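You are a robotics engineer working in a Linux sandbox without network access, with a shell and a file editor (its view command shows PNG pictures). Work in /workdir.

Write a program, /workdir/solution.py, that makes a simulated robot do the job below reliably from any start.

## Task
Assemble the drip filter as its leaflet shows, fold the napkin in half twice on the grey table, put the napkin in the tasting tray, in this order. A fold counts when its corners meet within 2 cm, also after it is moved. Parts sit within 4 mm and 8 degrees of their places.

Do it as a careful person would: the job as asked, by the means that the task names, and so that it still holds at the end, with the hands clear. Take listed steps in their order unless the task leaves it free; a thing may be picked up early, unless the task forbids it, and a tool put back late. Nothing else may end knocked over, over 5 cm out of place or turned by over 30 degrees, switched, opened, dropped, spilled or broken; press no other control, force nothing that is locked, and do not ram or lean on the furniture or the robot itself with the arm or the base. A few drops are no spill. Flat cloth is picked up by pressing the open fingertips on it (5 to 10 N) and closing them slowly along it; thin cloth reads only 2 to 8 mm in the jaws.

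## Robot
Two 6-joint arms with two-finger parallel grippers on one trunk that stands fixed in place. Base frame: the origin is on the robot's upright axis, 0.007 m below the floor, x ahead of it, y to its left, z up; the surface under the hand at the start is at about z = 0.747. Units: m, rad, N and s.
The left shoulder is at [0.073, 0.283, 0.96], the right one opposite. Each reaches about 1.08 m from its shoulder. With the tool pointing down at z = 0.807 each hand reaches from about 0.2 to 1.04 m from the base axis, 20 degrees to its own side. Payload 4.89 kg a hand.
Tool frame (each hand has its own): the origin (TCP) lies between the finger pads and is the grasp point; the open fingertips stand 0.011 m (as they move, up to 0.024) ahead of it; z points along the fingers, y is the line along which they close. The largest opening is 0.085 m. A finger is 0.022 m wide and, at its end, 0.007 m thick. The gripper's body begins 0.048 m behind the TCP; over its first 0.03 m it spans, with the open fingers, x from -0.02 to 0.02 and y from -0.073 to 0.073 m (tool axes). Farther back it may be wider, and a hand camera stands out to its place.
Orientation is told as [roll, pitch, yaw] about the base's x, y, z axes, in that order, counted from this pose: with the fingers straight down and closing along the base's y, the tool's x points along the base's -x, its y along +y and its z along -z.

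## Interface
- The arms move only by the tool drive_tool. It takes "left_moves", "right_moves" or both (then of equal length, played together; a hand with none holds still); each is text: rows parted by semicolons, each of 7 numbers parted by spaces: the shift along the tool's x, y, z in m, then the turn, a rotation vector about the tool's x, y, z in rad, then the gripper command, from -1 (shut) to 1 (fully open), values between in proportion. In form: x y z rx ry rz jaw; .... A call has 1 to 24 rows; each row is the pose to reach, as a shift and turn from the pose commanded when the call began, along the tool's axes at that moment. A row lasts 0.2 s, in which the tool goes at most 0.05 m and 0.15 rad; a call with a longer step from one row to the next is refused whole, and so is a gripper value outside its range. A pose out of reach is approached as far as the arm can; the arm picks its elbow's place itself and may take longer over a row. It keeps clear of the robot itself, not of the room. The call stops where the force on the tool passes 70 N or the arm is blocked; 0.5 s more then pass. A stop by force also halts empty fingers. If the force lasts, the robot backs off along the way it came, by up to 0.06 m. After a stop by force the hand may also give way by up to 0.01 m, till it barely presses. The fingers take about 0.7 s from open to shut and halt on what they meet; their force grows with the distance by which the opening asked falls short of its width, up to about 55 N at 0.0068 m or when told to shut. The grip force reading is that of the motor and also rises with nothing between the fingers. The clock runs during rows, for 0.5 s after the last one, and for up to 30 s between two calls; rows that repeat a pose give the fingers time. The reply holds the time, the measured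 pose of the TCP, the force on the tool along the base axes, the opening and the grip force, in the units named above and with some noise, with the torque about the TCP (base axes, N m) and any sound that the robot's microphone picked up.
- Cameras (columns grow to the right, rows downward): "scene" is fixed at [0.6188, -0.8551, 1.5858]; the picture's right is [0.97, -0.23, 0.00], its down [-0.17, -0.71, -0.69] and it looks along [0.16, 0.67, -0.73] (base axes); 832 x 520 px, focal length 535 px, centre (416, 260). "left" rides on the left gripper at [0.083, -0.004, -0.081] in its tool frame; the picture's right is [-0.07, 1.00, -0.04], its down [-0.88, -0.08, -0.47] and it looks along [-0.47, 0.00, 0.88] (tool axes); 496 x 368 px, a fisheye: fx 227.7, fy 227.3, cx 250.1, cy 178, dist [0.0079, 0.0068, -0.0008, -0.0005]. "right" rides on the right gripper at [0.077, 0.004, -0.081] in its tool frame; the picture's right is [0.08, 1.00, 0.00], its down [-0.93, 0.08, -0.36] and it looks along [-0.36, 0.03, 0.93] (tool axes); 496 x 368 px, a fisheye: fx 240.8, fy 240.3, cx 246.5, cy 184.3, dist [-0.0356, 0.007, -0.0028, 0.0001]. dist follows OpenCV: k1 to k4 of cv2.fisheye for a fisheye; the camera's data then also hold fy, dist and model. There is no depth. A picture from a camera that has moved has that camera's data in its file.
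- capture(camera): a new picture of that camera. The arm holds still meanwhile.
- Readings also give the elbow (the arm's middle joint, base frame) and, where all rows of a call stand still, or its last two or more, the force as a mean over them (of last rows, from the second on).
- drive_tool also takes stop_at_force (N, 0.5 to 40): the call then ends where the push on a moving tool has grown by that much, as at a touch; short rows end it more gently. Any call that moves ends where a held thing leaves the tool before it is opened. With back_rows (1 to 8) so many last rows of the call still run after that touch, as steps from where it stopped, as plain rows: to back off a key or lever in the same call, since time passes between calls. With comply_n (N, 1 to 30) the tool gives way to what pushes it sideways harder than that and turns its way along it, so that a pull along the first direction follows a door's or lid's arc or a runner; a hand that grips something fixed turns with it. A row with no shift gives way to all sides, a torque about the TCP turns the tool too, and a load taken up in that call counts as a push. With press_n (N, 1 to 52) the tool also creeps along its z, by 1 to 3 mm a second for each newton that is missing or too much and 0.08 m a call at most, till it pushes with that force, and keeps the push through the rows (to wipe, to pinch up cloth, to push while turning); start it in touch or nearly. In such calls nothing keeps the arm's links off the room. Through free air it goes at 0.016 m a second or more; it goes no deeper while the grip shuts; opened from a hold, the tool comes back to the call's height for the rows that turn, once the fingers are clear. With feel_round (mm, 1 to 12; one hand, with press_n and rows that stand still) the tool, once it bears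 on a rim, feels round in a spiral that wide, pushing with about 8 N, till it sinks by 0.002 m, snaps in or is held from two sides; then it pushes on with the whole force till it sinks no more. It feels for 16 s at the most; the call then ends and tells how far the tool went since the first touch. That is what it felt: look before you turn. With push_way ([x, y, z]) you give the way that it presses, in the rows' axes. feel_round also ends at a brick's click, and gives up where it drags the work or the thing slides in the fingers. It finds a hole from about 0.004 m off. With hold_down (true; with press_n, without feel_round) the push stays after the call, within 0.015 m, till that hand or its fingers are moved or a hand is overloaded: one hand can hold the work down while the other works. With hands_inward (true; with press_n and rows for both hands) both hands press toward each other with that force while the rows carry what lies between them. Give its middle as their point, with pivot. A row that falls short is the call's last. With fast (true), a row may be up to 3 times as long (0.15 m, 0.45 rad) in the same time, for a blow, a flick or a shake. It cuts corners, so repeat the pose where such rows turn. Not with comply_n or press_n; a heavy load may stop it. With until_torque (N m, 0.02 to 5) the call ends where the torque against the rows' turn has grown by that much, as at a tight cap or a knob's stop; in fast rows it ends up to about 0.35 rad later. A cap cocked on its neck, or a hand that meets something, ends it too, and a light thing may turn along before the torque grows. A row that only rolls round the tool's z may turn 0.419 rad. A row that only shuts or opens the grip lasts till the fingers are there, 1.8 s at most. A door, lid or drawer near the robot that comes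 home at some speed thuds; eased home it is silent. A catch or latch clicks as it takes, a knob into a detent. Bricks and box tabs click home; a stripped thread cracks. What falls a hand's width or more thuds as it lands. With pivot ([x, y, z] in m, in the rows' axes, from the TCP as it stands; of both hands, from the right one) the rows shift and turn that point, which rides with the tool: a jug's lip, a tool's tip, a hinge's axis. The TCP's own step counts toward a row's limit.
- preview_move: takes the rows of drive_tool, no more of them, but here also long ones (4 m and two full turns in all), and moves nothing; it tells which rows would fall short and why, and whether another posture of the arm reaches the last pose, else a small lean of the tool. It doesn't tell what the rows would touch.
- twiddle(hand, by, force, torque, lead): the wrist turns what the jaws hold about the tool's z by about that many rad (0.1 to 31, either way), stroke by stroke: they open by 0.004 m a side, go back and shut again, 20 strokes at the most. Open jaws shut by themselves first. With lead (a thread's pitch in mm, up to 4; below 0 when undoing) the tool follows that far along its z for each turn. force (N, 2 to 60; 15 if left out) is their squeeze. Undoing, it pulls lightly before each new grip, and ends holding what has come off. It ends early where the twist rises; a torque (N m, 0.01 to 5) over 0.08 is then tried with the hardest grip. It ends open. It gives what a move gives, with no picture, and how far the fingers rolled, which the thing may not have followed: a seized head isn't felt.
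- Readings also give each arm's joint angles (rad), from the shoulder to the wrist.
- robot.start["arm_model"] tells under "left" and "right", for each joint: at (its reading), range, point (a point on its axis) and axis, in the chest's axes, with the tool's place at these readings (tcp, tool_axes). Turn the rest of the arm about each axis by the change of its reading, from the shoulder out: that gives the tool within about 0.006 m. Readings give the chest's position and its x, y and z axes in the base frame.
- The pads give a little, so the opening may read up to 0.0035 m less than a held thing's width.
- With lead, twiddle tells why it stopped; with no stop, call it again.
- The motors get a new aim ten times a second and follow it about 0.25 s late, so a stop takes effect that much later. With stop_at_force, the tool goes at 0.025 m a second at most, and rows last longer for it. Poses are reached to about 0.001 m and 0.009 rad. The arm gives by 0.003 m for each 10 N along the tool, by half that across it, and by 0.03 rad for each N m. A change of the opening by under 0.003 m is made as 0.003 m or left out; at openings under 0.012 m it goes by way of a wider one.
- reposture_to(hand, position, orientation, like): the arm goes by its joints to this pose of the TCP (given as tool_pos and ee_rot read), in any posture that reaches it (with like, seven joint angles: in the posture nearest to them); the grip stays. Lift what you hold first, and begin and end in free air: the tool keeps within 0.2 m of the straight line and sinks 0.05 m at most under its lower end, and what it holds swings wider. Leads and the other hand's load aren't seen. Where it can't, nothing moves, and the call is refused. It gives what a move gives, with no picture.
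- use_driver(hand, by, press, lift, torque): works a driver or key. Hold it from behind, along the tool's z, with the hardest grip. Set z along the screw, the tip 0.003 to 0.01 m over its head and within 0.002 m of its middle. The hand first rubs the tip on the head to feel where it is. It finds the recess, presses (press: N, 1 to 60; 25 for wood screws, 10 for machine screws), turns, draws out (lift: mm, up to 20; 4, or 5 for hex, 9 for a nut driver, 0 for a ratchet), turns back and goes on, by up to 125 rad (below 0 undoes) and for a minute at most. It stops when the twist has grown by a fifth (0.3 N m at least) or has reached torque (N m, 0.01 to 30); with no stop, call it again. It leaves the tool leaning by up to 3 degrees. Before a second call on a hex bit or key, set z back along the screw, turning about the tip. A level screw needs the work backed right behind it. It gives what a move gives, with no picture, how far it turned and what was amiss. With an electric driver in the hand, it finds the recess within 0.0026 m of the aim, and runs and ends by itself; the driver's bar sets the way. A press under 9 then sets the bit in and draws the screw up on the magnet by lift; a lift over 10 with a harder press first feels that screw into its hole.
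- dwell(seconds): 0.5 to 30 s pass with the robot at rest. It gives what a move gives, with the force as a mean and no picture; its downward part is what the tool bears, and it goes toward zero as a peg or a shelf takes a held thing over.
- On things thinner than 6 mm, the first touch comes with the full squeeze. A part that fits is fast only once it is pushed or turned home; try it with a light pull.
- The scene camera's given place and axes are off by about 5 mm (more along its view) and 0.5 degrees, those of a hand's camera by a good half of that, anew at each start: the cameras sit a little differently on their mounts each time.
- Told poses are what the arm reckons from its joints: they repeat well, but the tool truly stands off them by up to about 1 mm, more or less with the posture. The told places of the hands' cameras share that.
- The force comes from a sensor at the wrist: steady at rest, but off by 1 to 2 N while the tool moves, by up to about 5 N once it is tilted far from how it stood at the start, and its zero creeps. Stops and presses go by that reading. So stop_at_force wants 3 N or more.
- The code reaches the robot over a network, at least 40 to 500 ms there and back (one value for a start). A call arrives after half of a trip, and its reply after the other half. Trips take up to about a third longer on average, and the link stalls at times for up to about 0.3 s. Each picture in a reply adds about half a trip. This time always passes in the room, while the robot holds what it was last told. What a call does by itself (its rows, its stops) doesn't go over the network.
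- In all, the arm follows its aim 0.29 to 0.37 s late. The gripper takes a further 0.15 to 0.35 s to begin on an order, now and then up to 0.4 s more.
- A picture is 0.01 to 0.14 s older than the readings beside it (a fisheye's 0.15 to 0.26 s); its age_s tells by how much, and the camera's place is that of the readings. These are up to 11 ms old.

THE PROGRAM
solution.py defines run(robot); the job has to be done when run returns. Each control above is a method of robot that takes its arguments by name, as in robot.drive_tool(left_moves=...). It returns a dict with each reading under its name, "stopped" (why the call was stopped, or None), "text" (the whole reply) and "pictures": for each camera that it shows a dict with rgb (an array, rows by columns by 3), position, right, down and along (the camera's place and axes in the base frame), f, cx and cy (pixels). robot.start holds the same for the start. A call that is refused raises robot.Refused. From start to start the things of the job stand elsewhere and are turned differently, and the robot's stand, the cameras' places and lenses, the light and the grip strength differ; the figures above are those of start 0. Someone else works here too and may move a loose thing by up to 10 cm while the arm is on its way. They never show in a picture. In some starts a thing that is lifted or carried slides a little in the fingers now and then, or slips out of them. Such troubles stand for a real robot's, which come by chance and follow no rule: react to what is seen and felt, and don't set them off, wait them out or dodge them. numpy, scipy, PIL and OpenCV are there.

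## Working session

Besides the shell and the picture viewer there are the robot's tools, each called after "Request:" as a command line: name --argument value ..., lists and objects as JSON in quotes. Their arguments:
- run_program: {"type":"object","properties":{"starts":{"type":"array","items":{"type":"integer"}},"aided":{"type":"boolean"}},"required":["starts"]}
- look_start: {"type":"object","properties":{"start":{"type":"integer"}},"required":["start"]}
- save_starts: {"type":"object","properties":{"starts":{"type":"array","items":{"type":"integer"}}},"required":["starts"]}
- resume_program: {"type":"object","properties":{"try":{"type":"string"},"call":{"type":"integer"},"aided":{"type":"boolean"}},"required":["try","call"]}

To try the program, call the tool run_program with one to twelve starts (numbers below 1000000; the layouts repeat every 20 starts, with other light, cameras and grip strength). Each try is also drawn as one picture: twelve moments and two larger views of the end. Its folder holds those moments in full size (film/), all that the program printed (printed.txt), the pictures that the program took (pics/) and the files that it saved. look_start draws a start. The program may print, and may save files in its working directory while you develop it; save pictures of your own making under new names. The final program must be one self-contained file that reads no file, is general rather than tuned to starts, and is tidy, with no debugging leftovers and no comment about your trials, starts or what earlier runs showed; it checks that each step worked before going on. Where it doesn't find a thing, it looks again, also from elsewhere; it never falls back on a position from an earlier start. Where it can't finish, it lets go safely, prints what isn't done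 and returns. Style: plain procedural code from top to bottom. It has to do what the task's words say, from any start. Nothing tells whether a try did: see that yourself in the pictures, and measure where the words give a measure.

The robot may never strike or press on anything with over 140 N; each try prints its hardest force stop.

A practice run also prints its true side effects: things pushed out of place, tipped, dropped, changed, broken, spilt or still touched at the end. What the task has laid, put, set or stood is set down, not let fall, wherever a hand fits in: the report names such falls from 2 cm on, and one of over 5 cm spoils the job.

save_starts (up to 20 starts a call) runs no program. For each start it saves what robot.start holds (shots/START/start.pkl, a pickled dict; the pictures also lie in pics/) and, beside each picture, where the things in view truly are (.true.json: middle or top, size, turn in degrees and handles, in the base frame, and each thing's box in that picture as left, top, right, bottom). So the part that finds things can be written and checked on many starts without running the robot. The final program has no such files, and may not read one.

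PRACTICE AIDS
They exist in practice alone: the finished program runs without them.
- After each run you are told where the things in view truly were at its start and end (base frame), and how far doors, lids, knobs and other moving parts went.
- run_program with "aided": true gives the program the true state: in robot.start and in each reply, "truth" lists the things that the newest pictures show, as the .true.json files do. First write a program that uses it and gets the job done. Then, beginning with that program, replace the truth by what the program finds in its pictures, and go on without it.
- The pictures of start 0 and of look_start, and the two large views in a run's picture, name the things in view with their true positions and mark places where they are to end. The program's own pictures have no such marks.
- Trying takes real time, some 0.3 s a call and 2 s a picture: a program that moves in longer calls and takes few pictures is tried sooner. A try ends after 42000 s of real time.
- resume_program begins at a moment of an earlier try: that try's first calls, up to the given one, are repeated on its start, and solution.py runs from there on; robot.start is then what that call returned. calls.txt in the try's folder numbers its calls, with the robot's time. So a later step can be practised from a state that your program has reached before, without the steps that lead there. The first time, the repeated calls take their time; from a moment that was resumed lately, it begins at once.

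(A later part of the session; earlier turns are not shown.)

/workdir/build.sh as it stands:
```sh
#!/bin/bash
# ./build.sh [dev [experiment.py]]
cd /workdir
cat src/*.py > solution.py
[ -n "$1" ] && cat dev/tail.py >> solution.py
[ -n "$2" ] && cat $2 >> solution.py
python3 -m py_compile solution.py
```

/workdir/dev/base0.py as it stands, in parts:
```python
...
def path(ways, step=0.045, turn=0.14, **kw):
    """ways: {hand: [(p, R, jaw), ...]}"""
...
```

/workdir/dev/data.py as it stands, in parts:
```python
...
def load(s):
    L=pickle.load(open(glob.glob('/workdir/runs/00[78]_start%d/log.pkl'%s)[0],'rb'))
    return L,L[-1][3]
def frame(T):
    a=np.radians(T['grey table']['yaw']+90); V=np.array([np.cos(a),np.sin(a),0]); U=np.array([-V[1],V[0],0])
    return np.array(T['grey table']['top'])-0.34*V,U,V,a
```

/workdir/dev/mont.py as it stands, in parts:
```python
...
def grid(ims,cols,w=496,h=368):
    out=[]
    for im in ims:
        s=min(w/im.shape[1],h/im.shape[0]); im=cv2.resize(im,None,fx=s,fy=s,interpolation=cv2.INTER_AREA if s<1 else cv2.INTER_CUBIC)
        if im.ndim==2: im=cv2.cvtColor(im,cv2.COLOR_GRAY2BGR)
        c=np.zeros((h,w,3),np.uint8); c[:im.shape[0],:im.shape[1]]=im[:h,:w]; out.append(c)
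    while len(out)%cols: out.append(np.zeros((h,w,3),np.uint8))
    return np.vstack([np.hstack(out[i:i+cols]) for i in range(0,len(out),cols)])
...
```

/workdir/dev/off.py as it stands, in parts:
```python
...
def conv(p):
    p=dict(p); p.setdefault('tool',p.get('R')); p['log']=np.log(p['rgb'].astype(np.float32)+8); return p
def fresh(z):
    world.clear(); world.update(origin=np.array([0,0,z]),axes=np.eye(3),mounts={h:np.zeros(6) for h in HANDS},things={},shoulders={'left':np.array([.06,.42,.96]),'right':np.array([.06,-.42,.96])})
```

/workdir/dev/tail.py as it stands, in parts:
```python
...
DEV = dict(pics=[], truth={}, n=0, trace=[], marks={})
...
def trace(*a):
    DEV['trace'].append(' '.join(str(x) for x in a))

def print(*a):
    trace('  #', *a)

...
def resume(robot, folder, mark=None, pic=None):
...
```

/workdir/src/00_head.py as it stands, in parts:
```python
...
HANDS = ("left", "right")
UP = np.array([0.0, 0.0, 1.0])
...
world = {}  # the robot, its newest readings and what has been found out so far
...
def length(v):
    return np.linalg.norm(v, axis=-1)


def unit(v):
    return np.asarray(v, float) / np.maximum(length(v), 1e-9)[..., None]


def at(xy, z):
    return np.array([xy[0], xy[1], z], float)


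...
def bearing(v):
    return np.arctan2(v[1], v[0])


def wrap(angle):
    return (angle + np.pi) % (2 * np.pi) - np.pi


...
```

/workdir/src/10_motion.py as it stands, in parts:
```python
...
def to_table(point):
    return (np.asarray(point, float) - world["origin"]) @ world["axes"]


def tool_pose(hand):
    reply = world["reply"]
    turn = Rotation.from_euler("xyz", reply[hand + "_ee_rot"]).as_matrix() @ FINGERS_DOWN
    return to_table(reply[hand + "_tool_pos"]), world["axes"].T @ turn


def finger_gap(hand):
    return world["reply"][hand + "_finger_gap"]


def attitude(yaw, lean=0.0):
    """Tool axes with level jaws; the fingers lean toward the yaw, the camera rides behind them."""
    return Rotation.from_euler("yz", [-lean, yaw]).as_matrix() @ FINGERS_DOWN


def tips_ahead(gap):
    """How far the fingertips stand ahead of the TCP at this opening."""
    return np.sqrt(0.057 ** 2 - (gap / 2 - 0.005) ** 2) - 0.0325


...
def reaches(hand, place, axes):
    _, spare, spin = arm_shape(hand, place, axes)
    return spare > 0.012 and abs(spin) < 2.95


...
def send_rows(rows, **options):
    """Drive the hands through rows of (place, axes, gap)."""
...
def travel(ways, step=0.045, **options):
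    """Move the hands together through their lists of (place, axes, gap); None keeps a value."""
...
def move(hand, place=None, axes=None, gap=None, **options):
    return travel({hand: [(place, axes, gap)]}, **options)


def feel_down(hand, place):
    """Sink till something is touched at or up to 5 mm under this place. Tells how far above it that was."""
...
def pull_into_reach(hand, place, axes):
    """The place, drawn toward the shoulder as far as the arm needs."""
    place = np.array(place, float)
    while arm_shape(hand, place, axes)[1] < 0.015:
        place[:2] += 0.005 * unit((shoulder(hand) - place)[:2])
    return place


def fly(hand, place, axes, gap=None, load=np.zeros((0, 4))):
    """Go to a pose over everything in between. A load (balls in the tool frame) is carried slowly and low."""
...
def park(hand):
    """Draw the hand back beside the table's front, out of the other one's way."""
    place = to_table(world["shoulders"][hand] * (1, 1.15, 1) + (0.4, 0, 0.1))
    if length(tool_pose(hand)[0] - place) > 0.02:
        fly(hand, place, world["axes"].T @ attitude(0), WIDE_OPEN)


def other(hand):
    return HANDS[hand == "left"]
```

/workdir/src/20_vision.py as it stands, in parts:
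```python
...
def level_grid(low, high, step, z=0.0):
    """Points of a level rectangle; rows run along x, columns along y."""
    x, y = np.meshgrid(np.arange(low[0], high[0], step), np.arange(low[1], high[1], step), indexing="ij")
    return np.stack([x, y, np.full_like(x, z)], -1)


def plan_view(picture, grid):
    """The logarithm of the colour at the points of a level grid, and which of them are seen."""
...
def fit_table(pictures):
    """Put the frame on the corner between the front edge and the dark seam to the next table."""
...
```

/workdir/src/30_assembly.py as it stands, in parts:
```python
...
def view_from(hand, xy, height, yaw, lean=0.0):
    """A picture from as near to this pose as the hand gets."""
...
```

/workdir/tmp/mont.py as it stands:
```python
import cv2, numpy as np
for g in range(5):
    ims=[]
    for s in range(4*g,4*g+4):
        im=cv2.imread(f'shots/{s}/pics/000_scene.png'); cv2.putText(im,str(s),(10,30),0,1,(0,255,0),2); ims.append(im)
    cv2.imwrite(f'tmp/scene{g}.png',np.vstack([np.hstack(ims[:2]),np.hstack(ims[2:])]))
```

```bash
cd /workdir && cat dev/tail.py dev/off.py dev/show.py dev/sum.sh; grep -n "def pinch" -A28 dev/base0.py; cat dev/e3.py
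```

```text
# ================================================================ dev tail
import pickle as _pk, time as _time, traceback as _tb, sys as _sys, copy as _copy, builtins as _bi
DEV = dict(pics=[], truth={}, n=0, trace=[], marks={})
FULL = {'coaster': 'coaster', 'glass': 'tasting glass', 'plate': 'filter plate', 'cup': 'filter cup', 'press': 'filter press', 'lid': 'filter lid'}
np.set_printoptions(precision=4, suppress=True, linewidth=200)

def trace(*a):
    DEV['trace'].append(' '.join(str(x) for x in a))

def print(*a):
    trace('  #', *a)

def _stack():
    f, out = _sys._getframe(2), []
    while f and f.f_code.co_name != 'run':
        if f.f_code.co_name not in ('send_rows', 'travel', 'move', 'call'):
            out.append(f.f_code.co_name + (':' + f.f_locals['name'] if isinstance(f.f_locals.get('name'), str) and len(out) < 2 else ''))
        f = f.f_back
    return '<'.join(out[:3])

def _state():
    return _copy.deepcopy({k: v for k, v in world.items() if k not in ('robot', 'reply') and not k.startswith('pic')})

class _Proxy:
    def __init__(self, robot):
        self.r, self.start, self.Refused = robot, robot.start, robot.Refused
        self.take(robot.start)
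    def take(self, r):
        tr = r.get('truth') or []
        for t in (tr['things'] if isinstance(tr, dict) else tr):
            DEV['truth'][t['name']] = dict(t, call=DEV['n'])
    def __getattr__(self, m):
        def call(**kw):
            r = getattr(self.r, m)(**kw)
            DEV['n'] += 1
            self.take(r)
            if m == 'capture':
                trace(DEV['n'], 'pic', len(DEV['pics']), kw['camera'], _stack())
            else:
                hs = [h for h in HANDS if h + '_moves' in kw] or HANDS
                snd = [l for l in r['text'].split('\n') if 'sound' in l.lower() or 'heard' in l.lower() or 'felt' in l.lower() or 'first touch' in l.lower()]
                trace(DEV['n'], '%.0fs' % r['time'], _stack(), *['%s %s g%.4f F%s' % (h[0].upper(), to_table(r[h + '_tool_pos']), r[h + '_finger_gap'], r[h + '_wrist_force']) for h in hs], r['stopped'] or '', *snd)
            return r
        return call

_look = look
def look(hand):
    p = _look(hand)
    DEV['pics'].append(dict(pic={k: v for k, v in p.items() if k != 'log'}, where=_stack(), truth=dict(DEV['truth']), world=_state(), call=DEV['n']))
    return p

def mark(tag):
    DEV['marks'][tag] = (DEV['n'], _state(), dict(DEV['truth']))
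    trace('MARK', tag, DEV['n'])

def _marked(fn):
    def wrapped(*a, **k):
        mark(fn.__name__ + str(sum(t.startswith(fn.__name__) for t in DEV['marks'])))
        return fn(*a, **k)
    return wrapped

for _n in ('assemble', 'do_napkin', 'spread_napkin', 'fold_once', 'fold_twice', 'put_in_tray'):
    if _n in globals():
        globals()[_n] = _marked(globals()[_n])

_run = run
def run(robot):
    t0 = _time.process_time()
    try:
        globals().get('experiment', _run)(_Proxy(robot))
    except Exception:
        trace(_tb.format_exc())
        _bi.print(_tb.format_exc().strip().split("\n")[-1])
    mark('end')
    trace('cpu %.0f' % (_time.process_time() - t0))
    open('trace.txt', 'w').write('\n'.join(DEV['trace']) + '\n')
    _pk.dump(DEV['pics'], open('log.pkl', 'wb'))
    _pk.dump(DEV['marks'], open('marks.pkl', 'wb'))

def resume(robot, folder, mark=None, pic=None):
    world.clear()
    if mark:
        DEV['n'], state, DEV['truth'] = _pk.load(open('/workdir/runs/%s/marks.pkl' % folder, 'rb'))[mark]
    else:
        l = _pk.load(open('/workdir/runs/%s/log.pkl' % folder, 'rb'))[pic]
        DEV['n'], state, DEV['truth'] = l['call'], l['world'], l['truth']
    world.update(state, robot=robot)
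    world['reply'] = robot.dwell(seconds=0.5)

def true_foot(name):
    t = DEV['truth'][FULL[name]]
    return to_table(t['centre']) - UP * t['size'][2] / 2, t['tilt']
# offline loader: exec's src/*.py into this namespace and converts logged pictures
import glob,sys,pickle,time
sys.path.insert(0,'/workdir/dev')
for _f in sorted(glob.glob('/workdir/src/*.py')): exec(compile(open(_f).read(),_f,'exec'))
from mont import grid as montage
import data
FULL={'coaster':'coaster','glass':'tasting glass','plate':'filter plate','cup':'filter cup','press':'filter press','lid':'filter lid'}
def conv(p):
    p=dict(p); p.setdefault('tool',p.get('R')); p['log']=np.log(p['rgb'].astype(np.float32)+8); return p
def fresh(z):
    world.clear(); world.update(origin=np.array([0,0,z]),axes=np.eye(3),mounts={h:np.zeros(6) for h in HANDS},things={},shoulders={'left':np.array([.06,.42,.96]),'right':np.array([.06,-.42,.96])})
# python3 dev/show.py RUNDIRGLOB cols i j k ...  -> tmp/a.png
import sys,glob,pickle,cv2,numpy as np
sys.path.insert(0,'/workdir/dev'); from mont import grid
d=sorted(glob.glob('/workdir/runs/%s*'%sys.argv[1]))[-1]
fs=sorted(glob.glob(d+'/pics/*.png')); fs=[f for f in fs if '/000_' not in f]
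L=pickle.load(open(d+'/log.pkl','rb'))
ids=[int(i) for i in sys.argv[3:]] or range(len(L))
ims=[]
for i in ids:
    im=np.ascontiguousarray(L[i]['pic']['rgb'][:,:,::-1]); cv2.putText(im,'%d %s'%(i,L[i]['where'][-30:]),(5,15),0,.45,(0,255,255)); ims.append(im)
cv2.imwrite('/workdir/tmp/a.png',grid(ims,int(sys.argv[2])))
for d in /workdir/runs/$1*; do echo -n "${d##*/}: "; grep "#\|^RuntimeError\|^[A-Za-z]*Error\|cpu\|held thing" $d/trace.txt | sed 's/^[0-9]* [0-9]*s \([^ ]*\) .*held thing.*/LOST \1/' | cut -c1-160 | tr '\n' ';' | sed 's/  */ /g; s/# //g'; echo; done
87:def pinch(h, xy, z0, R, g=0.035, press=7, n=8):
88-    go(h, [xy[0], xy[1], z0 + 0.08], R, g)
89-    go(h, [xy[0], xy[1], z0 + tip(g) + 0.012])
90-    go(h, [xy[0], xy[1], z0 + tip(g) - 0.006], stop_at_force=4, step=0.003)
91-    show(h, 'touch')
92-    rows_call(h, [[0] * 6 + [g]] * 2 + [[0] * 6 + [g * (1 - i / n)] for i in range(1, n + 1)] + [[0] * 7], press_n=press)
93-    show(h, 'pinched')
94-
95-def nap(tag=''):
96-    t = S['truth']['napkin']
97-    c = np.array(t['own_corners'])
98-    print(tag, t['own_corners'], t['lies_open'], t['top_z'], 'sides', np.round(np.linalg.norm(c - np.roll(c, -1, 0), axis=1), 3))
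99-    return c
100-
101-def spare(h, p, R):
102-    m = S['robot'].start['arm_model'][h] if 'arm_model' in S['robot'].start else None
103-    sh = np.array([0.06, 0.42 if h == 'left' else -0.42, 0.96])
104-    side = -1.0 if h == 'left' else 1.0
105-    w = np.asarray(p) - 0.242 * R[:, 2] - sh
106-    r = np.hypot(w[0], w[1])
107-    a = np.arctan2(w[1], w[0]) - side * np.arcsin(min(1, 0.134 / r))
108-    f = np.array([np.cos(a), np.sin(a), 0]); n = np.array([-f[1], f[0], 0])
109-    ax = np.cross(R[:, 2], n); ax /= np.linalg.norm(ax)
110-    e = w - 0.1 * ax
111-    return 0.817 - np.hypot(e @ f, e[2])
112-
113-def lean(h, p, yaw, least=0.0, heading=None):
114-    for t in np.arange(least, 1.2, 0.02):
115-        if spare(h, p, ori(yaw, t, heading)) > 0.015:
--
129:def pinch2(targets, z0, g=0.035, press=7, n=6):
130-    """targets {h: (xy, R)}"""
131-    def at(h, up):
132-        xy, R = targets[h]
133-        low = 0.011 * abs(R[2, 0])
134-        return np.array([xy[0], xy[1], z0 + up + low]) - R[:, 2] * tip(g)
135-    path({h: [(at(h, 0.07), targets[h][1], g), (at(h, 0.008), None, None)] for h in targets})
136-    for h in targets:
137-        go(h, at(h, -0.006), stop_at_force=4, step=0.003)
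138-        R = pose(h)[1]
139-        rows_call(h, [[0] * 6 + [g]] + [[0] * 6 + [g * (1 - i / n)] for i in range(1, n + 1)], press_n=press, push_way=list(R.T @ [0, 0, -1.0]))
140-        show(h, 'pinched')
141-
142-def tips(p, R):
143-    return np.asarray(p, float) - R[:, 2] * 0.0245
def run(robot):
    begin(robot)
    T = dict(S['truth'])
    z0 = T['grey table']['top'][2]
    a = np.radians(T['grey table']['yaw'] + 90)
    V = np.array([np.cos(a), np.sin(a), 0]); U = np.array([-V[1], V[0], 0]); Z = np.array([0, 0, 1.0])
    O = np.array(T['grey table']['top']) - 0.34 * V
    W = lambda u, d, z: O + u * U + d * V + z * Z
    c = nap()
    mid = np.array(T['napkin']['centre'])
    tg = {}
    for h, k in (('right', 3), ('left', 2)):
        d = (mid - c[k])[:2]; d /= np.linalg.norm(d)
        xy = c[k][:2] + d * 0.025
        tg[h] = (xy, ori(a, lean(h, [*xy, z0 + 0.08], a)))
    pinch2(tg, z0)
    path({h: [(pose(h)[0] + [-0.05, 0, 0.12], None, None)] for h in tg})
    u0 = -0.04
    def both(w, d, z, t):
        R = ori(a, t)
        return {h: [(tips(W(u0 + s * w / 2, d, z), R), R, None)] for h, s in (('left', 1), ('right', -1))}
    path(both(0.22, 0.2, 0.35, 0.6))
    for w in (0.24, 0.25, 0.26, 0.27, 0.28, 0.29):
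        path(both(w, 0.2, 0.35, 0.6))
        note(robot.dwell(seconds=0.5))
        show('left', w); show('right', w)
        f = np.array(S['last']['right_wrist_force']) - S['last']['left_wrist_force']
        if f @ U > 4: break
    snap('scene'); nap()
    snap('left')
    w -= 0.01
    path(both(w, 0.37, 0.32, 0.8))
    path(both(w, 0.34, 0.26, 0.8))
    snap('scene'); nap()
    path(both(w, 0.06, 0.02, 0.8), step=0.025)
    snap('scene'); nap()
    path({h: [(None, None, 0.04)] for h in tg})
    path(both(w, 0.0, 0.1, 0.8))
    path({'left': [(W(0.4, 0, 0.25), ori(a), None)], 'right': [(W(u0, 0.2, 0.22), ori(a, -0.2), 0.085)]})
    snap('right'); nap()
    snap('scene')
    dump()
```

View /workdir/start0/pics/000_scene.png

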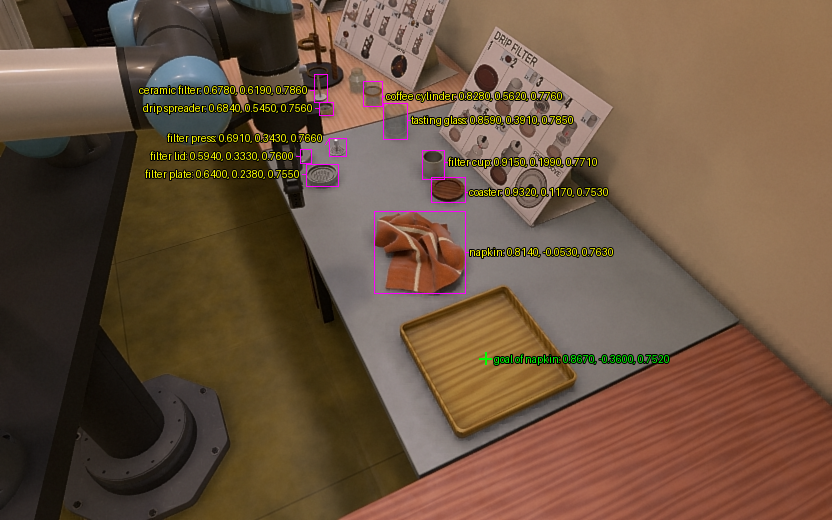

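```bash
cd /workdir && cat dev/data.py dev/mont.py; ls tmp | head -50; ls runs | tr '\n' ' '; cat tmp/t1.py
```

```text
import pickle,glob,numpy as np
def load(s):
    L=pickle.load(open(glob.glob('/workdir/runs/00[78]_start%d/log.pkl'%s)[0],'rb'))
    return L,L[-1][3]
def frame(T):
    a=np.radians(T['grey table']['yaw']+90); V=np.array([np.cos(a),np.sin(a),0]); U=np.array([-V[1],V[0],0])
    return np.array(T['grey table']['top'])-0.34*V,U,V,a
import pickle,cv2,numpy as np,sys,glob
def grid(ims,cols,w=496,h=368):
    out=[]
    for im in ims:
        s=min(w/im.shape[1],h/im.shape[0]); im=cv2.resize(im,None,fx=s,fy=s,interpolation=cv2.INTER_AREA if s<1 else cv2.INTER_CUBIC)
        if im.ndim==2: im=cv2.cvtColor(im,cv2.COLOR_GRAY2BGR)
        c=np.zeros((h,w,3),np.uint8); c[:im.shape[0],:im.shape[1]]=im[:h,:w]; out.append(c)
    while len(out)%cols: out.append(np.zeros((h,w,3),np.uint8))
    return np.vstack([np.hstack(out[i:i+cols]) for i in range(0,len(out),cols)])
if __name__=='__main__':
    d=sorted(glob.glob('runs/%s*'%sys.argv[1]))[-1]
    L=pickle.load(open(d+'/log.pkl','rb'))
    cv2.imwrite('tmp/a.png',grid([np.ascontiguousarray(l[2]['rgb'][:,:,::-1]) for l in L],int(sys.argv[2]) if len(sys.argv)>2 else 3))
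a.png
b.png
geo.py
leaflet.png
mont.py
o1
o2
scene0.png
scene1.png
scene2.png
scene3.png
scene4.png
t1.py
t2.py
t3.py
t4.py
v.py
002_start6 003_start13 004_start13 005_start8 006_start6 007_start20 007_start21 007_start22 007_start23 007_start24 007_start25 007_start26 007_start27 007_start28 007_start29 008_start30 008_start31 008_start32 008_start33 008_start34 008_start35 008_start36 008_start37 008_start38 008_start39 009_start20 010_start20 011_start20 011_start21 011_start30 011_start38 012_start20 012_start21 012_start30 012_start38 013_start21 014_start21 015_start20 015_start21 015_start24 015_start29 015_start31 015_start35 016_start24 016_start29 016_start31 exec(open('dev/off.py').read())
np.set_printoptions(precision=1,suppress=True,linewidth=200)
for s in map(int,sys.argv[1:]):
    L,T=data.load(s); O,U,V,a=data.frame(T); fresh(O[2]); t0=time.time()
    over=[conv(l[2]) for l in L if l[0]=='over']; sv=[conv(l[2]) for l in L if l[0]=='survey']
    ok=fit_table(over); find_leaflet(over+sv)
    lf=T['drip filter leaflet']; ft,inw=world['leaflet']
    out='%d %s tab %s %.1f leaf %.0f %.1f'%(s,ok,to_table(O+.465*U)[:2]*1000,np.degrees(bearing(world['axes'][:,0])-a),1000*((to_table(lf['centre'])[:2]-ft)@inw-lf['size'][1]/2),np.degrees(bearing(inw)+a)-lf['yaw']-90)
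    sc=world['scale']=kit_scale(sv); feet,q=find_parts(sv,list(PARTS)); q={n:q[n] for n in PARTS}
    g,fr=search_area(); m=joint_score(sv,'glass',g,sc)*fr
    for n in feet: m*=length(g-feet[n])>.9*(.032+PARTS[n]['radius'])
    q['x']=m.max()
    feet=calibrate(sv,feet)
    print(s,'s %.3f %.3f/%.3f'%(sc,world['scale'],(T['coaster']['size'][0]+T['filter plate']['size'][0]+T['tasting glass']['size'][2])/.244),'q',(np.array(list(q.values()))*100).astype(int),'err',np.array([length(feet[n][:2]-to_table(T[FULL[n]]['centre'])[:2])*1000 for n in PARTS]),'%.0fs'%(time.time()-t0),flush=True)
```

```bash
cd /workdir && cat > tmp/n1.py <<'E'
exec(open('dev/off.py').read())
ims=[]
for s in range(20,40):
    L,T=data.load(s); O,U,V,a=data.frame(T); fresh(O[2])
    over=[conv(l[2]) for l in L if l[0]=='over']; sv=[conv(l[2]) for l in L if l[0]=='survey']
    fit_table(over)
    g=level_grid((0.0,-0.72),(0.44,-0.28),0.0013,0.005)
    v,seen=plan_view(over[1],g)
    im=np.uint8(np.clip(np.exp(v)-8,0,255)*(0.5+0.5*seen[...,None]))[::-1,::-1,::-1].copy()
    c=to_table(T['napkin']['own_corners'])
    for k,p in enumerate(c):
        q=(int((-0.28-p[1])/0.0013),int((0.44-p[0])/0.0013)); cv2.circle(im,q,3,(0,255,0),1); cv2.putText(im,'%d:%d'%(k,p[2]*1000),(q[0]+3,q[1]-3),0,.4,(255,255,0))
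    cv2.putText(im,'%d'%s,(3,12),0,.5,(0,255,255))
    ims.append(im)
    if s==20: print(T['napkin'])
cv2.imwrite('tmp/a.png',montage(ims,5,338,338))
E
python3 tmp/n1.py
```

```text
{'name': 'napkin', 'centre': [0.814, -0.053, 0.763], 'corners': [[0.751, 0.037, 0.769], [0.724, -0.156, 0.748], [0.873, -0.173, 0.767], [0.894, -0.013, 0.764]], 'top_z': 0.797, 'own_corners': [[0.787, -0.008, 0.748], [0.835, 0.042, 0.764], [0.899, -0.027, 0.749], [0.724, -0.156, 0.748]], 'lies_open': 0.31}
```

View /workdir/tmp/a.png

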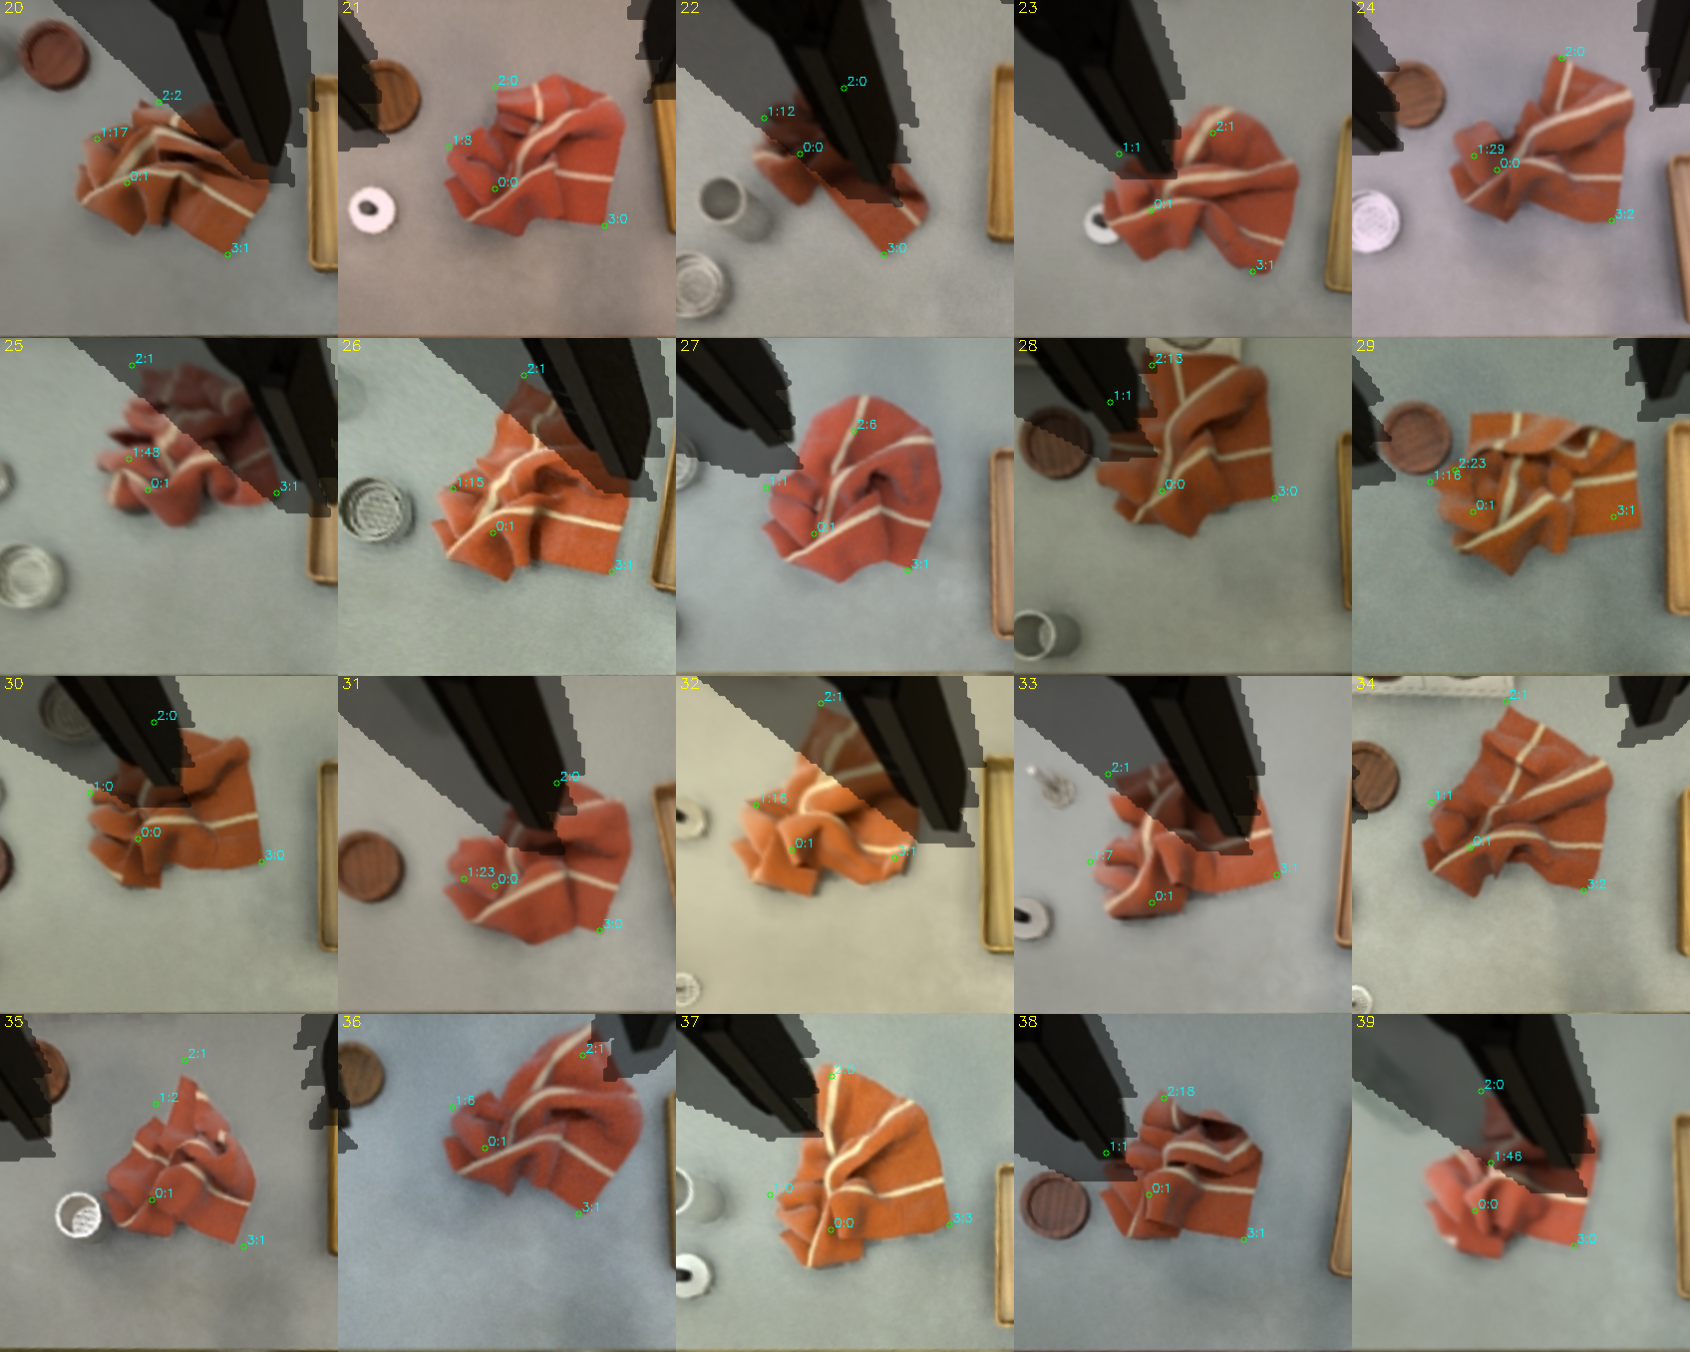

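```bash
cd /workdir
cat >> dev/tail.py <<'E'

def corners():
    return to_table(DEV['truth']['napkin']['own_corners'])

def snap(tag, camera='scene'):
    p = world['robot'].capture(camera=camera)['pictures'][camera]
    im = np.ascontiguousarray(p['rgb'][:, :, ::-1])
    if camera == 'scene':
        c = (world['origin'] + world['axes'] @ (0.15, -0.5, 0.08) - p['position']) @ np.stack([p['right'], p['down'], p['along']], 1)
        u, v = (c[:2] / c[2] * p['f'] + (p['cx'], p['cy'])).astype(int)
        im = cv2.resize(im[max(v - 120, 0):v + 120, max(u - 160, 0):u + 160], None, fx=1.55, fy=1.55, interpolation=cv2.INTER_CUBIC)
    cv2.putText(im, '%d %s' % (DEV['n'], tag), (5, 15), 0, .5, (0, 255, 255))
    DEV['snaps'] = DEV.get('snaps', 0) + 1
    cv2.imwrite('snap%02d.png' % DEV['snaps'], im)
    if 'napkin' in DEV['truth']:
        print(tag, DEV['n'], np.round(corners() * 1000).astype(int).tolist(), DEV['truth']['napkin']['lies_open'], 'top %.0f' % (1000 * (DEV['truth']['napkin']['top_z'] - world['origin'][2])))
E
cat > dev/snaps.py <<'E'
# python3 dev/snaps.py RUN cols [ids] -> tmp/a.png
import sys,glob,cv2
sys.path.insert(0,'/workdir/dev'); from mont import grid
fs=sorted(glob.glob('/workdir/runs/%s*/snap*.png'%sys.argv[1]))
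if sys.argv[3:]: fs=[fs[int(i)] for i in sys.argv[3:]]
cv2.imwrite('/workdir/tmp/a.png',grid([cv2.imread(f) for f in fs],int(sys.argv[2]),400,300))
E
cat > dev/cl.py <<'E'

def tip_place(point, axes, gap=0.0):
    return np.asarray(point, float) - axes[:, 2] * tips_ahead(gap) + UP * 0.011 * abs(axes[2, 0])

def pinch_axes(hand, xy, yaw):
    options = [(abs(lean) + 0.3 * abs(turn), attitude(yaw + turn, lean)) for turn in np.arange(-1.6, 1.61, 0.2) for lean in np.arange(-0.8, 0.81, 0.1)]
    options = [o for o in options if all(reaches(hand, tip_place(at(xy, z), o[1]), o[1]) for z in (0, 0.06))]
    return min(options, key=first)[1] if options else None

def pinch(hand, xy, axes, gap=0.035, press=7, n=6):
    fly(hand, tip_place(at(xy, 0.05), axes, gap), axes, gap)
    move(hand, tip_place(at(xy, 0.012), axes, gap))
    feel_down(hand, tip_place(at(xy, 0.0), axes, gap))
    place, axes = tool_pose(hand)
    z = (place - tip_place((0, 0, 0), axes, gap))[2]
    send_rows({hand: [(place, axes, g) for g in np.linspace(gap, 0, n + 1)]}, press_n=press, push_way=list(-axes[2]))
    print(hand, 'touch %.1f gap %.1f' % (1000 * z, 1000 * finger_gap(hand)))

def tilted(axes, angle):
    return Rotation.from_euler('y', -angle).as_matrix() @ axes

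def hold_at(hand, point, yaw, tilt=0.0):
    for t in np.arange(tilt, 1.2, 0.05):
        axes = tilted(attitude(yaw), t)
        if reaches(hand, tip_place(point, axes), axes):
            break
    return tip_place(point, axes), axes, None

def both(yaws, width, stages, y=-0.42, **kw):
    return travel({h: [hold_at(h, (x, y + s * width / 2, z), yaws[h], t) for x, z, t in stages] for h, s in zip(HANDS, (1, -1))}, **kw)

def tip(hand):
    p, a = tool_pose(hand)
    return p + a[:, 2] * tips_ahead(finger_gap(hand))

def tension():
    return (np.subtract(world['reply']['right_wrist_force'], world['reply']['left_wrist_force']) @ world['axes'])[1] / 2

def inset(c, k, d):
    return (c[k] + d * (unit((c[k - 1] - c[k]) * (1, 1, 0)) + unit((c[(k + 1) % 4] - c[k]) * (1, 1, 0))))[:2]
E
cat dev/cl.py - > dev/e8.py <<'E'

def experiment(robot):
    resume(robot, '015_start20', mark='end')
    park('left')
    view_from('right', (0.2, -0.5), 0.27, 0.0)
    snap('start')
    c = corners(); mid = to_table(DEV['truth']['napkin']['centre'])
    xy = {h: c[k][:2] + 0.022 * unit((mid - c[k])[:2]) for h, k in (('left', 2), ('right', 3))}
    yaws = {}
    for h, s in (('right', 1), ('left', -1)):
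        want = bearing(xy[other(h)] - xy[h])
        axes = pinch_axes(h, xy[h], want)
        yaws[h] = s * np.pi / 2 + wrap(bearing(axes[:, 1]) - np.pi / 2 - want)
        pinch(h, xy[h], axes)
    print(yaws)
    snap('pinched')
    del world['things']['napkin']
    travel({h: [(pull_into_reach(h, tool_pose(h)[0] + 0.12 * UP, tool_pose(h)[1]), None, None)] for h in HANDS})
    both(yaws, 0.18, [(0.1, 0.36, 0)])
    print(both(yaws, 0.36, [(0.1, 0.36, 0)], stop_at_force=3, step=0.004))
    w = length(tip('left') - tip('right'))
    print('width', w, tension(), finger_gap('left'), finger_gap('right'))
    snap('spread')
    w -= 0.012
    both(yaws, w, [(0.1, 0.36, 0), (-0.06, 0.36, 0), (-0.06, 0.1, 0)])
    snap('front')
    both(yaws, w, [(0.05, 0.04, 0), (0.34, 0.03, 0), (0.35, 0.008, 0)], step=0.03)
    snap('draped')
    travel({h: [(None, None, 0.04)] for h in HANDS})
    travel({h: [(pull_into_reach(h, tool_pose(h)[0] + 0.08 * UP, tool_pose(h)[1]), None, None)] for h in HANDS})
    view_from('right', (0.2, -0.42), 0.27, 0.0)
    snap('laid'); snap('laid', 'right')
E
./build.sh dev dev/e8.py
```

```text
(no output)
```

Request:
resume_program --try "015_start20" --call 147 --aided true

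```text
start 20: the program ran to its end; ended at 306 s after 33 calls; force stops 0; side effects: none; picture: runs/017_start20/film.png
truly, at the start (base frame, m): coaster middle [0.932, 0.117, 0.753], turned -28.0 degrees; tasting glass middle [0.859, 0.391, 0.785], turned -75.0 degrees; filter plate middle [0.64, 0.238, 0.755], turned 139.0 degrees; filter cup middle [0.915, 0.199, 0.771], turned -176.0 degrees; filter press middle [0.691, 0.343, 0.766], turned 3.0 degrees; filter lid middle [0.594, 0.333, 0.76], turned 37.0 degrees; napkin middle [0.814, -0.053, 0.763], its own corners [[0.787, -0.008, 0.748], [0.835, 0.042, 0.764], [0.899, -0.027, 0.749], [0.724, -0.156, 0.748]], 31% lying open; grey table top [0.942, -0.001, 0.747], turned -78.0 degrees; tasting tray top [0.867, -0.36, 0.752], turned -78.0 degrees; tower lid middle [0.572, 0.465, 0.761], turned -71.0 degrees; drip spreader middle [0.684, 0.545, 0.756], turned -84.0 degrees; water vessel middle [0.606, 0.595, 0.787], turned -111.0 degrees; coffee cylinder middle [0.828, 0.562, 0.776], turned -54.0 degrees
truly, at the end (base frame, m): coaster middle [0.902, 0.35, 0.753], turned 8.0 degrees; tasting glass middle [0.901, 0.35, 0.79], turned -77.0 degrees; filter plate middle [0.901, 0.351, 0.83], turned 150.0 degrees; filter cup middle [0.9, 0.35, 0.854], turned -166.0 degrees; filter lid middle [0.9, 0.35, 0.886], turned 42.0 degrees; napkin middle [0.761, 0.171, 0.755], its own corners [[0.572, 0.234, 0.76], [0.718, 0.159, 0.748], [0.87, 0.29, 0.748], [0.666, 0.044, 0.748]], 36% lying open; grey table top [0.942, -0.001, 0.747], turned -78.0 degrees; tasting tray top [0.867, -0.36, 0.752], turned -78.0 degrees; tower lid middle [0.572, 0.465, 0.761], turned -71.0 degrees; water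 vessel middle [0.606, 0.595, 0.787], turned -111.0 degrees; tower pillar middle [0.589, 0.68, 0.778], turned -99.0 degrees; drip spreader middle [0.684, 0.545, 0.756], turned -84.0 degrees; knurled dome nut middle [0.542, 0.71, 0.758], turned -55.0 degrees; ceramic filter middle [0.678, 0.619, 0.786], turned -95.0 degrees; drip filter leaflet middle [1.123, 0.179, 0.881], turned -76.0 degrees; knurled dome nut middle [0.466, 0.765, 0.758], turned -67.0 degrees
```

```bash
cd /workdir && cut -c1-230 runs/017_start20/trace.txt; python3 dev/snaps.py 017 4
```

```text
148 238s resume<experiment L [ 0.3882 -0.1192  0.2026] g0.0601 F[0.1, 0.2, -0.1] R [-0.2191 -0.84    0.3135] g0.0850 F[0.7, 1.2, -0.9] 
149 242s fly<park<experiment L [-0.0147  0.1049  0.3122] g0.0839 F[-0.4, -0.2, 0.0] 
150 246s fly<view_from<experiment R [ 0.1998 -0.4997  0.2692] g0.0850 F[0.0, 1.8, -0.2] 
151 pic 0 right look<look<view_from
152 pic 1 scene snap<experiment
  # start 152 [[201, -445, 1], [258, -407, 17], [306, -488, 2], [108, -577, 1]] 0.31 top 50
153 250s fly<pinch<experiment R [ 0.1259 -0.5638  0.0739] g0.0351 F[0.5, 0.6, 0.1] 
154 251s pinch<experiment R [ 0.1255 -0.5634  0.0359] g0.0351 F[0.4, 1.4, -0.4] 
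155 253s feel_down<pinch<experiment R [ 0.1257 -0.5632  0.024 ] g0.0351 F[0.5, 0.5, 0.6] stopped in row 6 (right hand): the force on the tool changed by as much as was asked; the commanded pose now lies on the row's line, as far a
156 256s pinch<experiment R [ 0.1267 -0.5634  0.0248] g0.0000 F[-1.0, 0.4, 6.7] 
  # right touch 0.9 gap 0.0
157 261s fly<pinch<experiment L [ 0.1152 -0.1622  0.1245] g0.0632 F[-0.1, 0.3, 0.1] 
158 265s fly<pinch<experiment L [ 0.2795 -0.4911  0.075 ] g0.0351 F[-0.2, -0.3, 0.6] 
159 266s pinch<experiment L [ 0.2802 -0.4905  0.0359] g0.0351 F[0.0, -0.1, 0.3] 
160 268s feel_down<pinch<experiment L [ 0.2795 -0.4903  0.0254] g0.0351 F[0.0, 0.0, 1.6] stopped in row 6 (left hand): the force on the tool changed by as much as was asked; the commanded pose now lies on the row's line, as far al
161 271s pinch<experiment L [ 0.2799 -0.4907  0.0261] g0.0016 F[-0.3, 0.0, 6.2] 
  # left touch 0.5 gap 1.6
  # {'right': np.float64(1.5707963267948961), 'left': np.float64(-1.7707963267948972)}
162 pic 1 scene snap<experiment
  # pinched 162 [[201, -445, 1], [266, -417, 11], [352, -500, 1], [106, -563, 1]] 0.33 top 54
163 273s experiment L [ 0.2733 -0.4832  0.1421] g0.0016 F[-0.1, -0.6, -0.5] R [ 0.1266 -0.5638  0.1444] g0.0000 F[0.2, 0.9, -1.1] 
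164 276s both<experiment L [ 0.1007 -0.3289  0.3852] g0.0016 F[0.4, -0.4, -0.4] R [ 0.0989 -0.5102  0.3844] g0.0000 F[0.3, 0.8, -1.1] 
165 280s both<experiment L [ 0.1003 -0.2827  0.3843] g0.0016 F[-0.2, 0.0, 0.1] R [ 0.1    -0.5564  0.3846] g0.0000 F[0.7, 0.5, -0.6] 
166 282s both<experiment L [ 0.1005 -0.2402  0.3845] g0.0016 F[-0.4, -0.3, -0.2] R [ 0.1001 -0.6002  0.3842] g0.0000 F[0.3, 0.9, 0.0] 
  # None
  # width 0.3599165680741856 0.5119839309783742 0.0016 0.0
167 pic 1 scene snap<experiment
  # spread 167 [[91, -202, 86], [107, -282, 201], [114, -178, 334], [105, -342, 117]] 0.15 top 378
168 286s both<experiment L [-0.0609 -0.2449  0.125 ] g0.0016 F[-0.5, 0.4, 0.7] R [-0.0611 -0.5933  0.1244] g0.0000 F[1.0, 0.5, 0.0] 
169 pic 1 scene snap<experiment
  # front 169 [[-70, -221, -177], [-50, -286, -59], [-47, -182, 75], [-53, -344, -144]] 0.14 top 118
170 290s both<experiment L [ 0.3502 -0.2456  0.0313] g0.0016 F[-0.4, 0.3, 3.2] R [ 0.3461 -0.5952  0.0322] g0.0000 F[0.5, 0.7, -0.5] 
171 pic 1 scene snap<experiment
  # draped 171 [[49, -165, 13], [174, -267, 1], [357, -178, 10], [97, -367, 1]] 0.35 top 36
172 292s experiment L [ 0.3498 -0.2457  0.0311] g0.0398 F[-0.4, 0.6, 0.7] R [ 0.3463 -0.594   0.0328] g0.0402 F[0.7, 0.1, -0.4] 
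173 293s experiment L [ 0.3501 -0.2457  0.1102] g0.0398 F[0.4, 0.1, 0.0] R [ 0.3465 -0.5941  0.1117] g0.0402 F[0.7, 1.1, -0.8] 
174 296s fly<park<view_from L [ 0.1216 -0.0246  0.1251] g0.0683 F[-0.5, 0.5, 0.0] 
175 299s fly<park<view_from L [-0.0141  0.1029  0.3127] g0.0842 F[-0.2, 0.0, 0.3] 
176 302s fly<view_from<experiment R [ 0.255  -0.4875  0.1251] g0.0679 F[0.8, 0.4, -0.9] 
177 305s fly<view_from<experiment R [ 0.2    -0.4204  0.2697] g0.0839 F[-0.2, 0.6, -0.8] 
178 pic 1 right look<look<view_from
179 pic 2 scene snap<experiment
  # laid 179 [[42, -163, 13], [169, -268, 1], [345, -172, 1], [94, -369, 1]] 0.36 top 37
180 pic 2 right snap<experiment
  # laid 180 [[42, -163, 13], [169, -268, 1], [345, -172, 1], [94, -369, 1]] 0.36 top 37
MARK end 180
cpu 1
```

View /workdir/tmp/a.png

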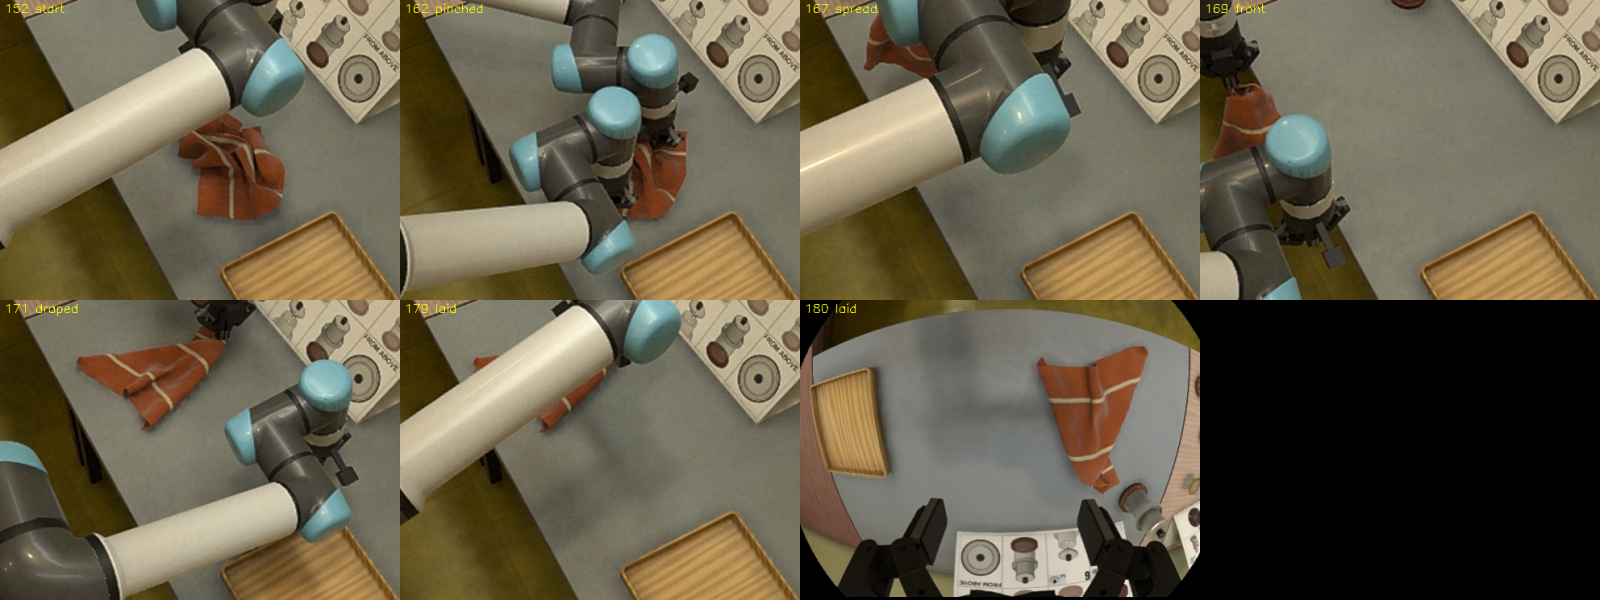

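```bash
cd /workdir && cat >> dev/cl.py <<'E'

def release(hands=HANDS, gap=0.04):
    travel({h: [(None, None, gap)] for h in hands})
    travel({h: [(pull_into_reach(h, tool_pose(h)[0] + 0.08 * UP, tool_pose(h)[1]), None, None)] for h in hands})

def grab2(xy, **kw):
    yaws = {}
    for h, s in (('right', 1), ('left', -1)):
        want = bearing(xy[other(h)] - xy[h])
        axes = pinch_axes(h, xy[h], want)
        yaws[h] = s * np.pi / 2 + wrap(bearing(axes[:, 1]) - np.pi / 2 - want)
        pinch(h, xy[h], axes, **kw)
    return yaws

def stretch(yaws, w0=0.18):
    travel({h: [(pull_into_reach(h, tool_pose(h)[0] + 0.12 * UP, tool_pose(h)[1]), None, None)] for h in HANDS})
    both(yaws, w0, [(0.1, 0.36, 0)])
    both(yaws, 0.34, [(0.1, 0.36, 0)], stop_at_force=3, step=0.004)
    w = length(tip('left') - tip('right'))
    print('width %.3f' % w, tension(), finger_gap('left'), finger_gap('right'))
    return w
E
cat dev/cl.py - > dev/e8.py <<'E'

def experiment(robot):
    resume(robot, '017_start20', mark='end')
    yaws = grab2(dict(left=np.array([0.078, -0.185]), right=np.array([0.125, -0.338])))
    w = stretch(yaws)
    snap('spread', 'left')
    w -= 0.012
    both(yaws, w, [(0.1, 0.36, 0), (-0.06, 0.36, 0), (-0.06, 0.1, 0)])
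    snap('front')
    both(yaws, w, [(0.05, 0.04, 0), (0.34, 0.03, 0), (0.35, 0.012, 0)], step=0.03)
    snap('draped')
    release()
    view_from('left', (0.2, -0.42), 0.27, 0.0)
    snap('laid'); snap('laid', 'left')
E
./build.sh dev dev/e8.py; cat > dev/p.sh <<'E'
grep -h "#\|Error\|held thing\|File\|MARK" /workdir/runs/$1*/trace.txt | cut -c1-200
E
```

```text
(no output)
```

Request:
resume_program --try "017_start20" --call 180 --aided true

```text
start 20: the program ran to its end; ended at 361 s after 25 calls; force stops 0; side effects: none; picture: runs/018_start20/film.png
truly, at the start (base frame, m): coaster middle [0.932, 0.117, 0.753], turned -28.0 degrees; tasting glass middle [0.859, 0.391, 0.785], turned -75.0 degrees; filter plate middle [0.64, 0.238, 0.755], turned 139.0 degrees; filter cup middle [0.915, 0.199, 0.771], turned -176.0 degrees; filter press middle [0.691, 0.343, 0.766], turned 3.0 degrees; filter lid middle [0.594, 0.333, 0.76], turned 37.0 degrees; napkin middle [0.814, -0.053, 0.763], its own corners [[0.787, -0.008, 0.748], [0.835, 0.042, 0.764], [0.899, -0.027, 0.749], [0.724, -0.156, 0.748]], 31% lying open; grey table top [0.942, -0.001, 0.747], turned -78.0 degrees; tasting tray top [0.867, -0.36, 0.752], turned -78.0 degrees; tower lid middle [0.572, 0.465, 0.761], turned -71.0 degrees; drip spreader middle [0.684, 0.545, 0.756], turned -84.0 degrees; water vessel middle [0.606, 0.595, 0.787], turned -111.0 degrees; coffee cylinder middle [0.828, 0.562, 0.776], turned -54.0 degrees
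truly, at the end (base frame, m): coaster middle [0.902, 0.35, 0.753], turned 8.0 degrees; tasting glass middle [0.901, 0.35, 0.79], turned -77.0 degrees; filter plate middle [0.901, 0.351, 0.83], turned 150.0 degrees; filter cup middle [0.9, 0.35, 0.854], turned -166.0 degrees; filter lid middle [0.9, 0.35, 0.886], turned 42.0 degrees; napkin middle [0.827, 0.007, 0.75], its own corners [[0.881, 0.178, 0.767], [0.635, 0.108, 0.748], [0.699, -0.111, 0.749], [0.926, -0.097, 0.752]], 69% lying open; grey table top [0.942, -0.001, 0.747], turned -78.0 degrees; tasting tray top [0.867, -0.36, 0.752], turned -78.0 degrees; drip filter leaflet middle [1.123, 0.179, 0.881], turned -76.0 degrees
```

```bash
cd /workdir; bash dev/p.sh 018; python3 dev/snaps.py 018 3
```

```text
  # right touch 1.5 gap 2.0
  # left touch 1.0 gap 1.6
  # width 0.209 1.920370684530463 0.0016 0.002
  # spread 193 [[71, -288, 357], [117, -303, 76], [68, -540, 83], [70, -546, 347]] 0.1 top 375
  # front 195 [[-89, -293, 97], [-47, -302, -185], [-84, -542, -177], [-92, -542, 87]] 0.11 top 116
  # draped 197 [[326, -287, 14], [78, -300, 1], [93, -527, 2], [315, -538, 7]] 0.68 top 28
  # laid 204 [[332, -284, 20], [77, -300, 1], [93, -527, 2], [318, -562, 5]] 0.69 top 27
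  # laid 205 [[332, -284, 20], [77, -300, 1], [93, -527, 2], [318, -562, 5]] 0.69 top 27
MARK end 205
```

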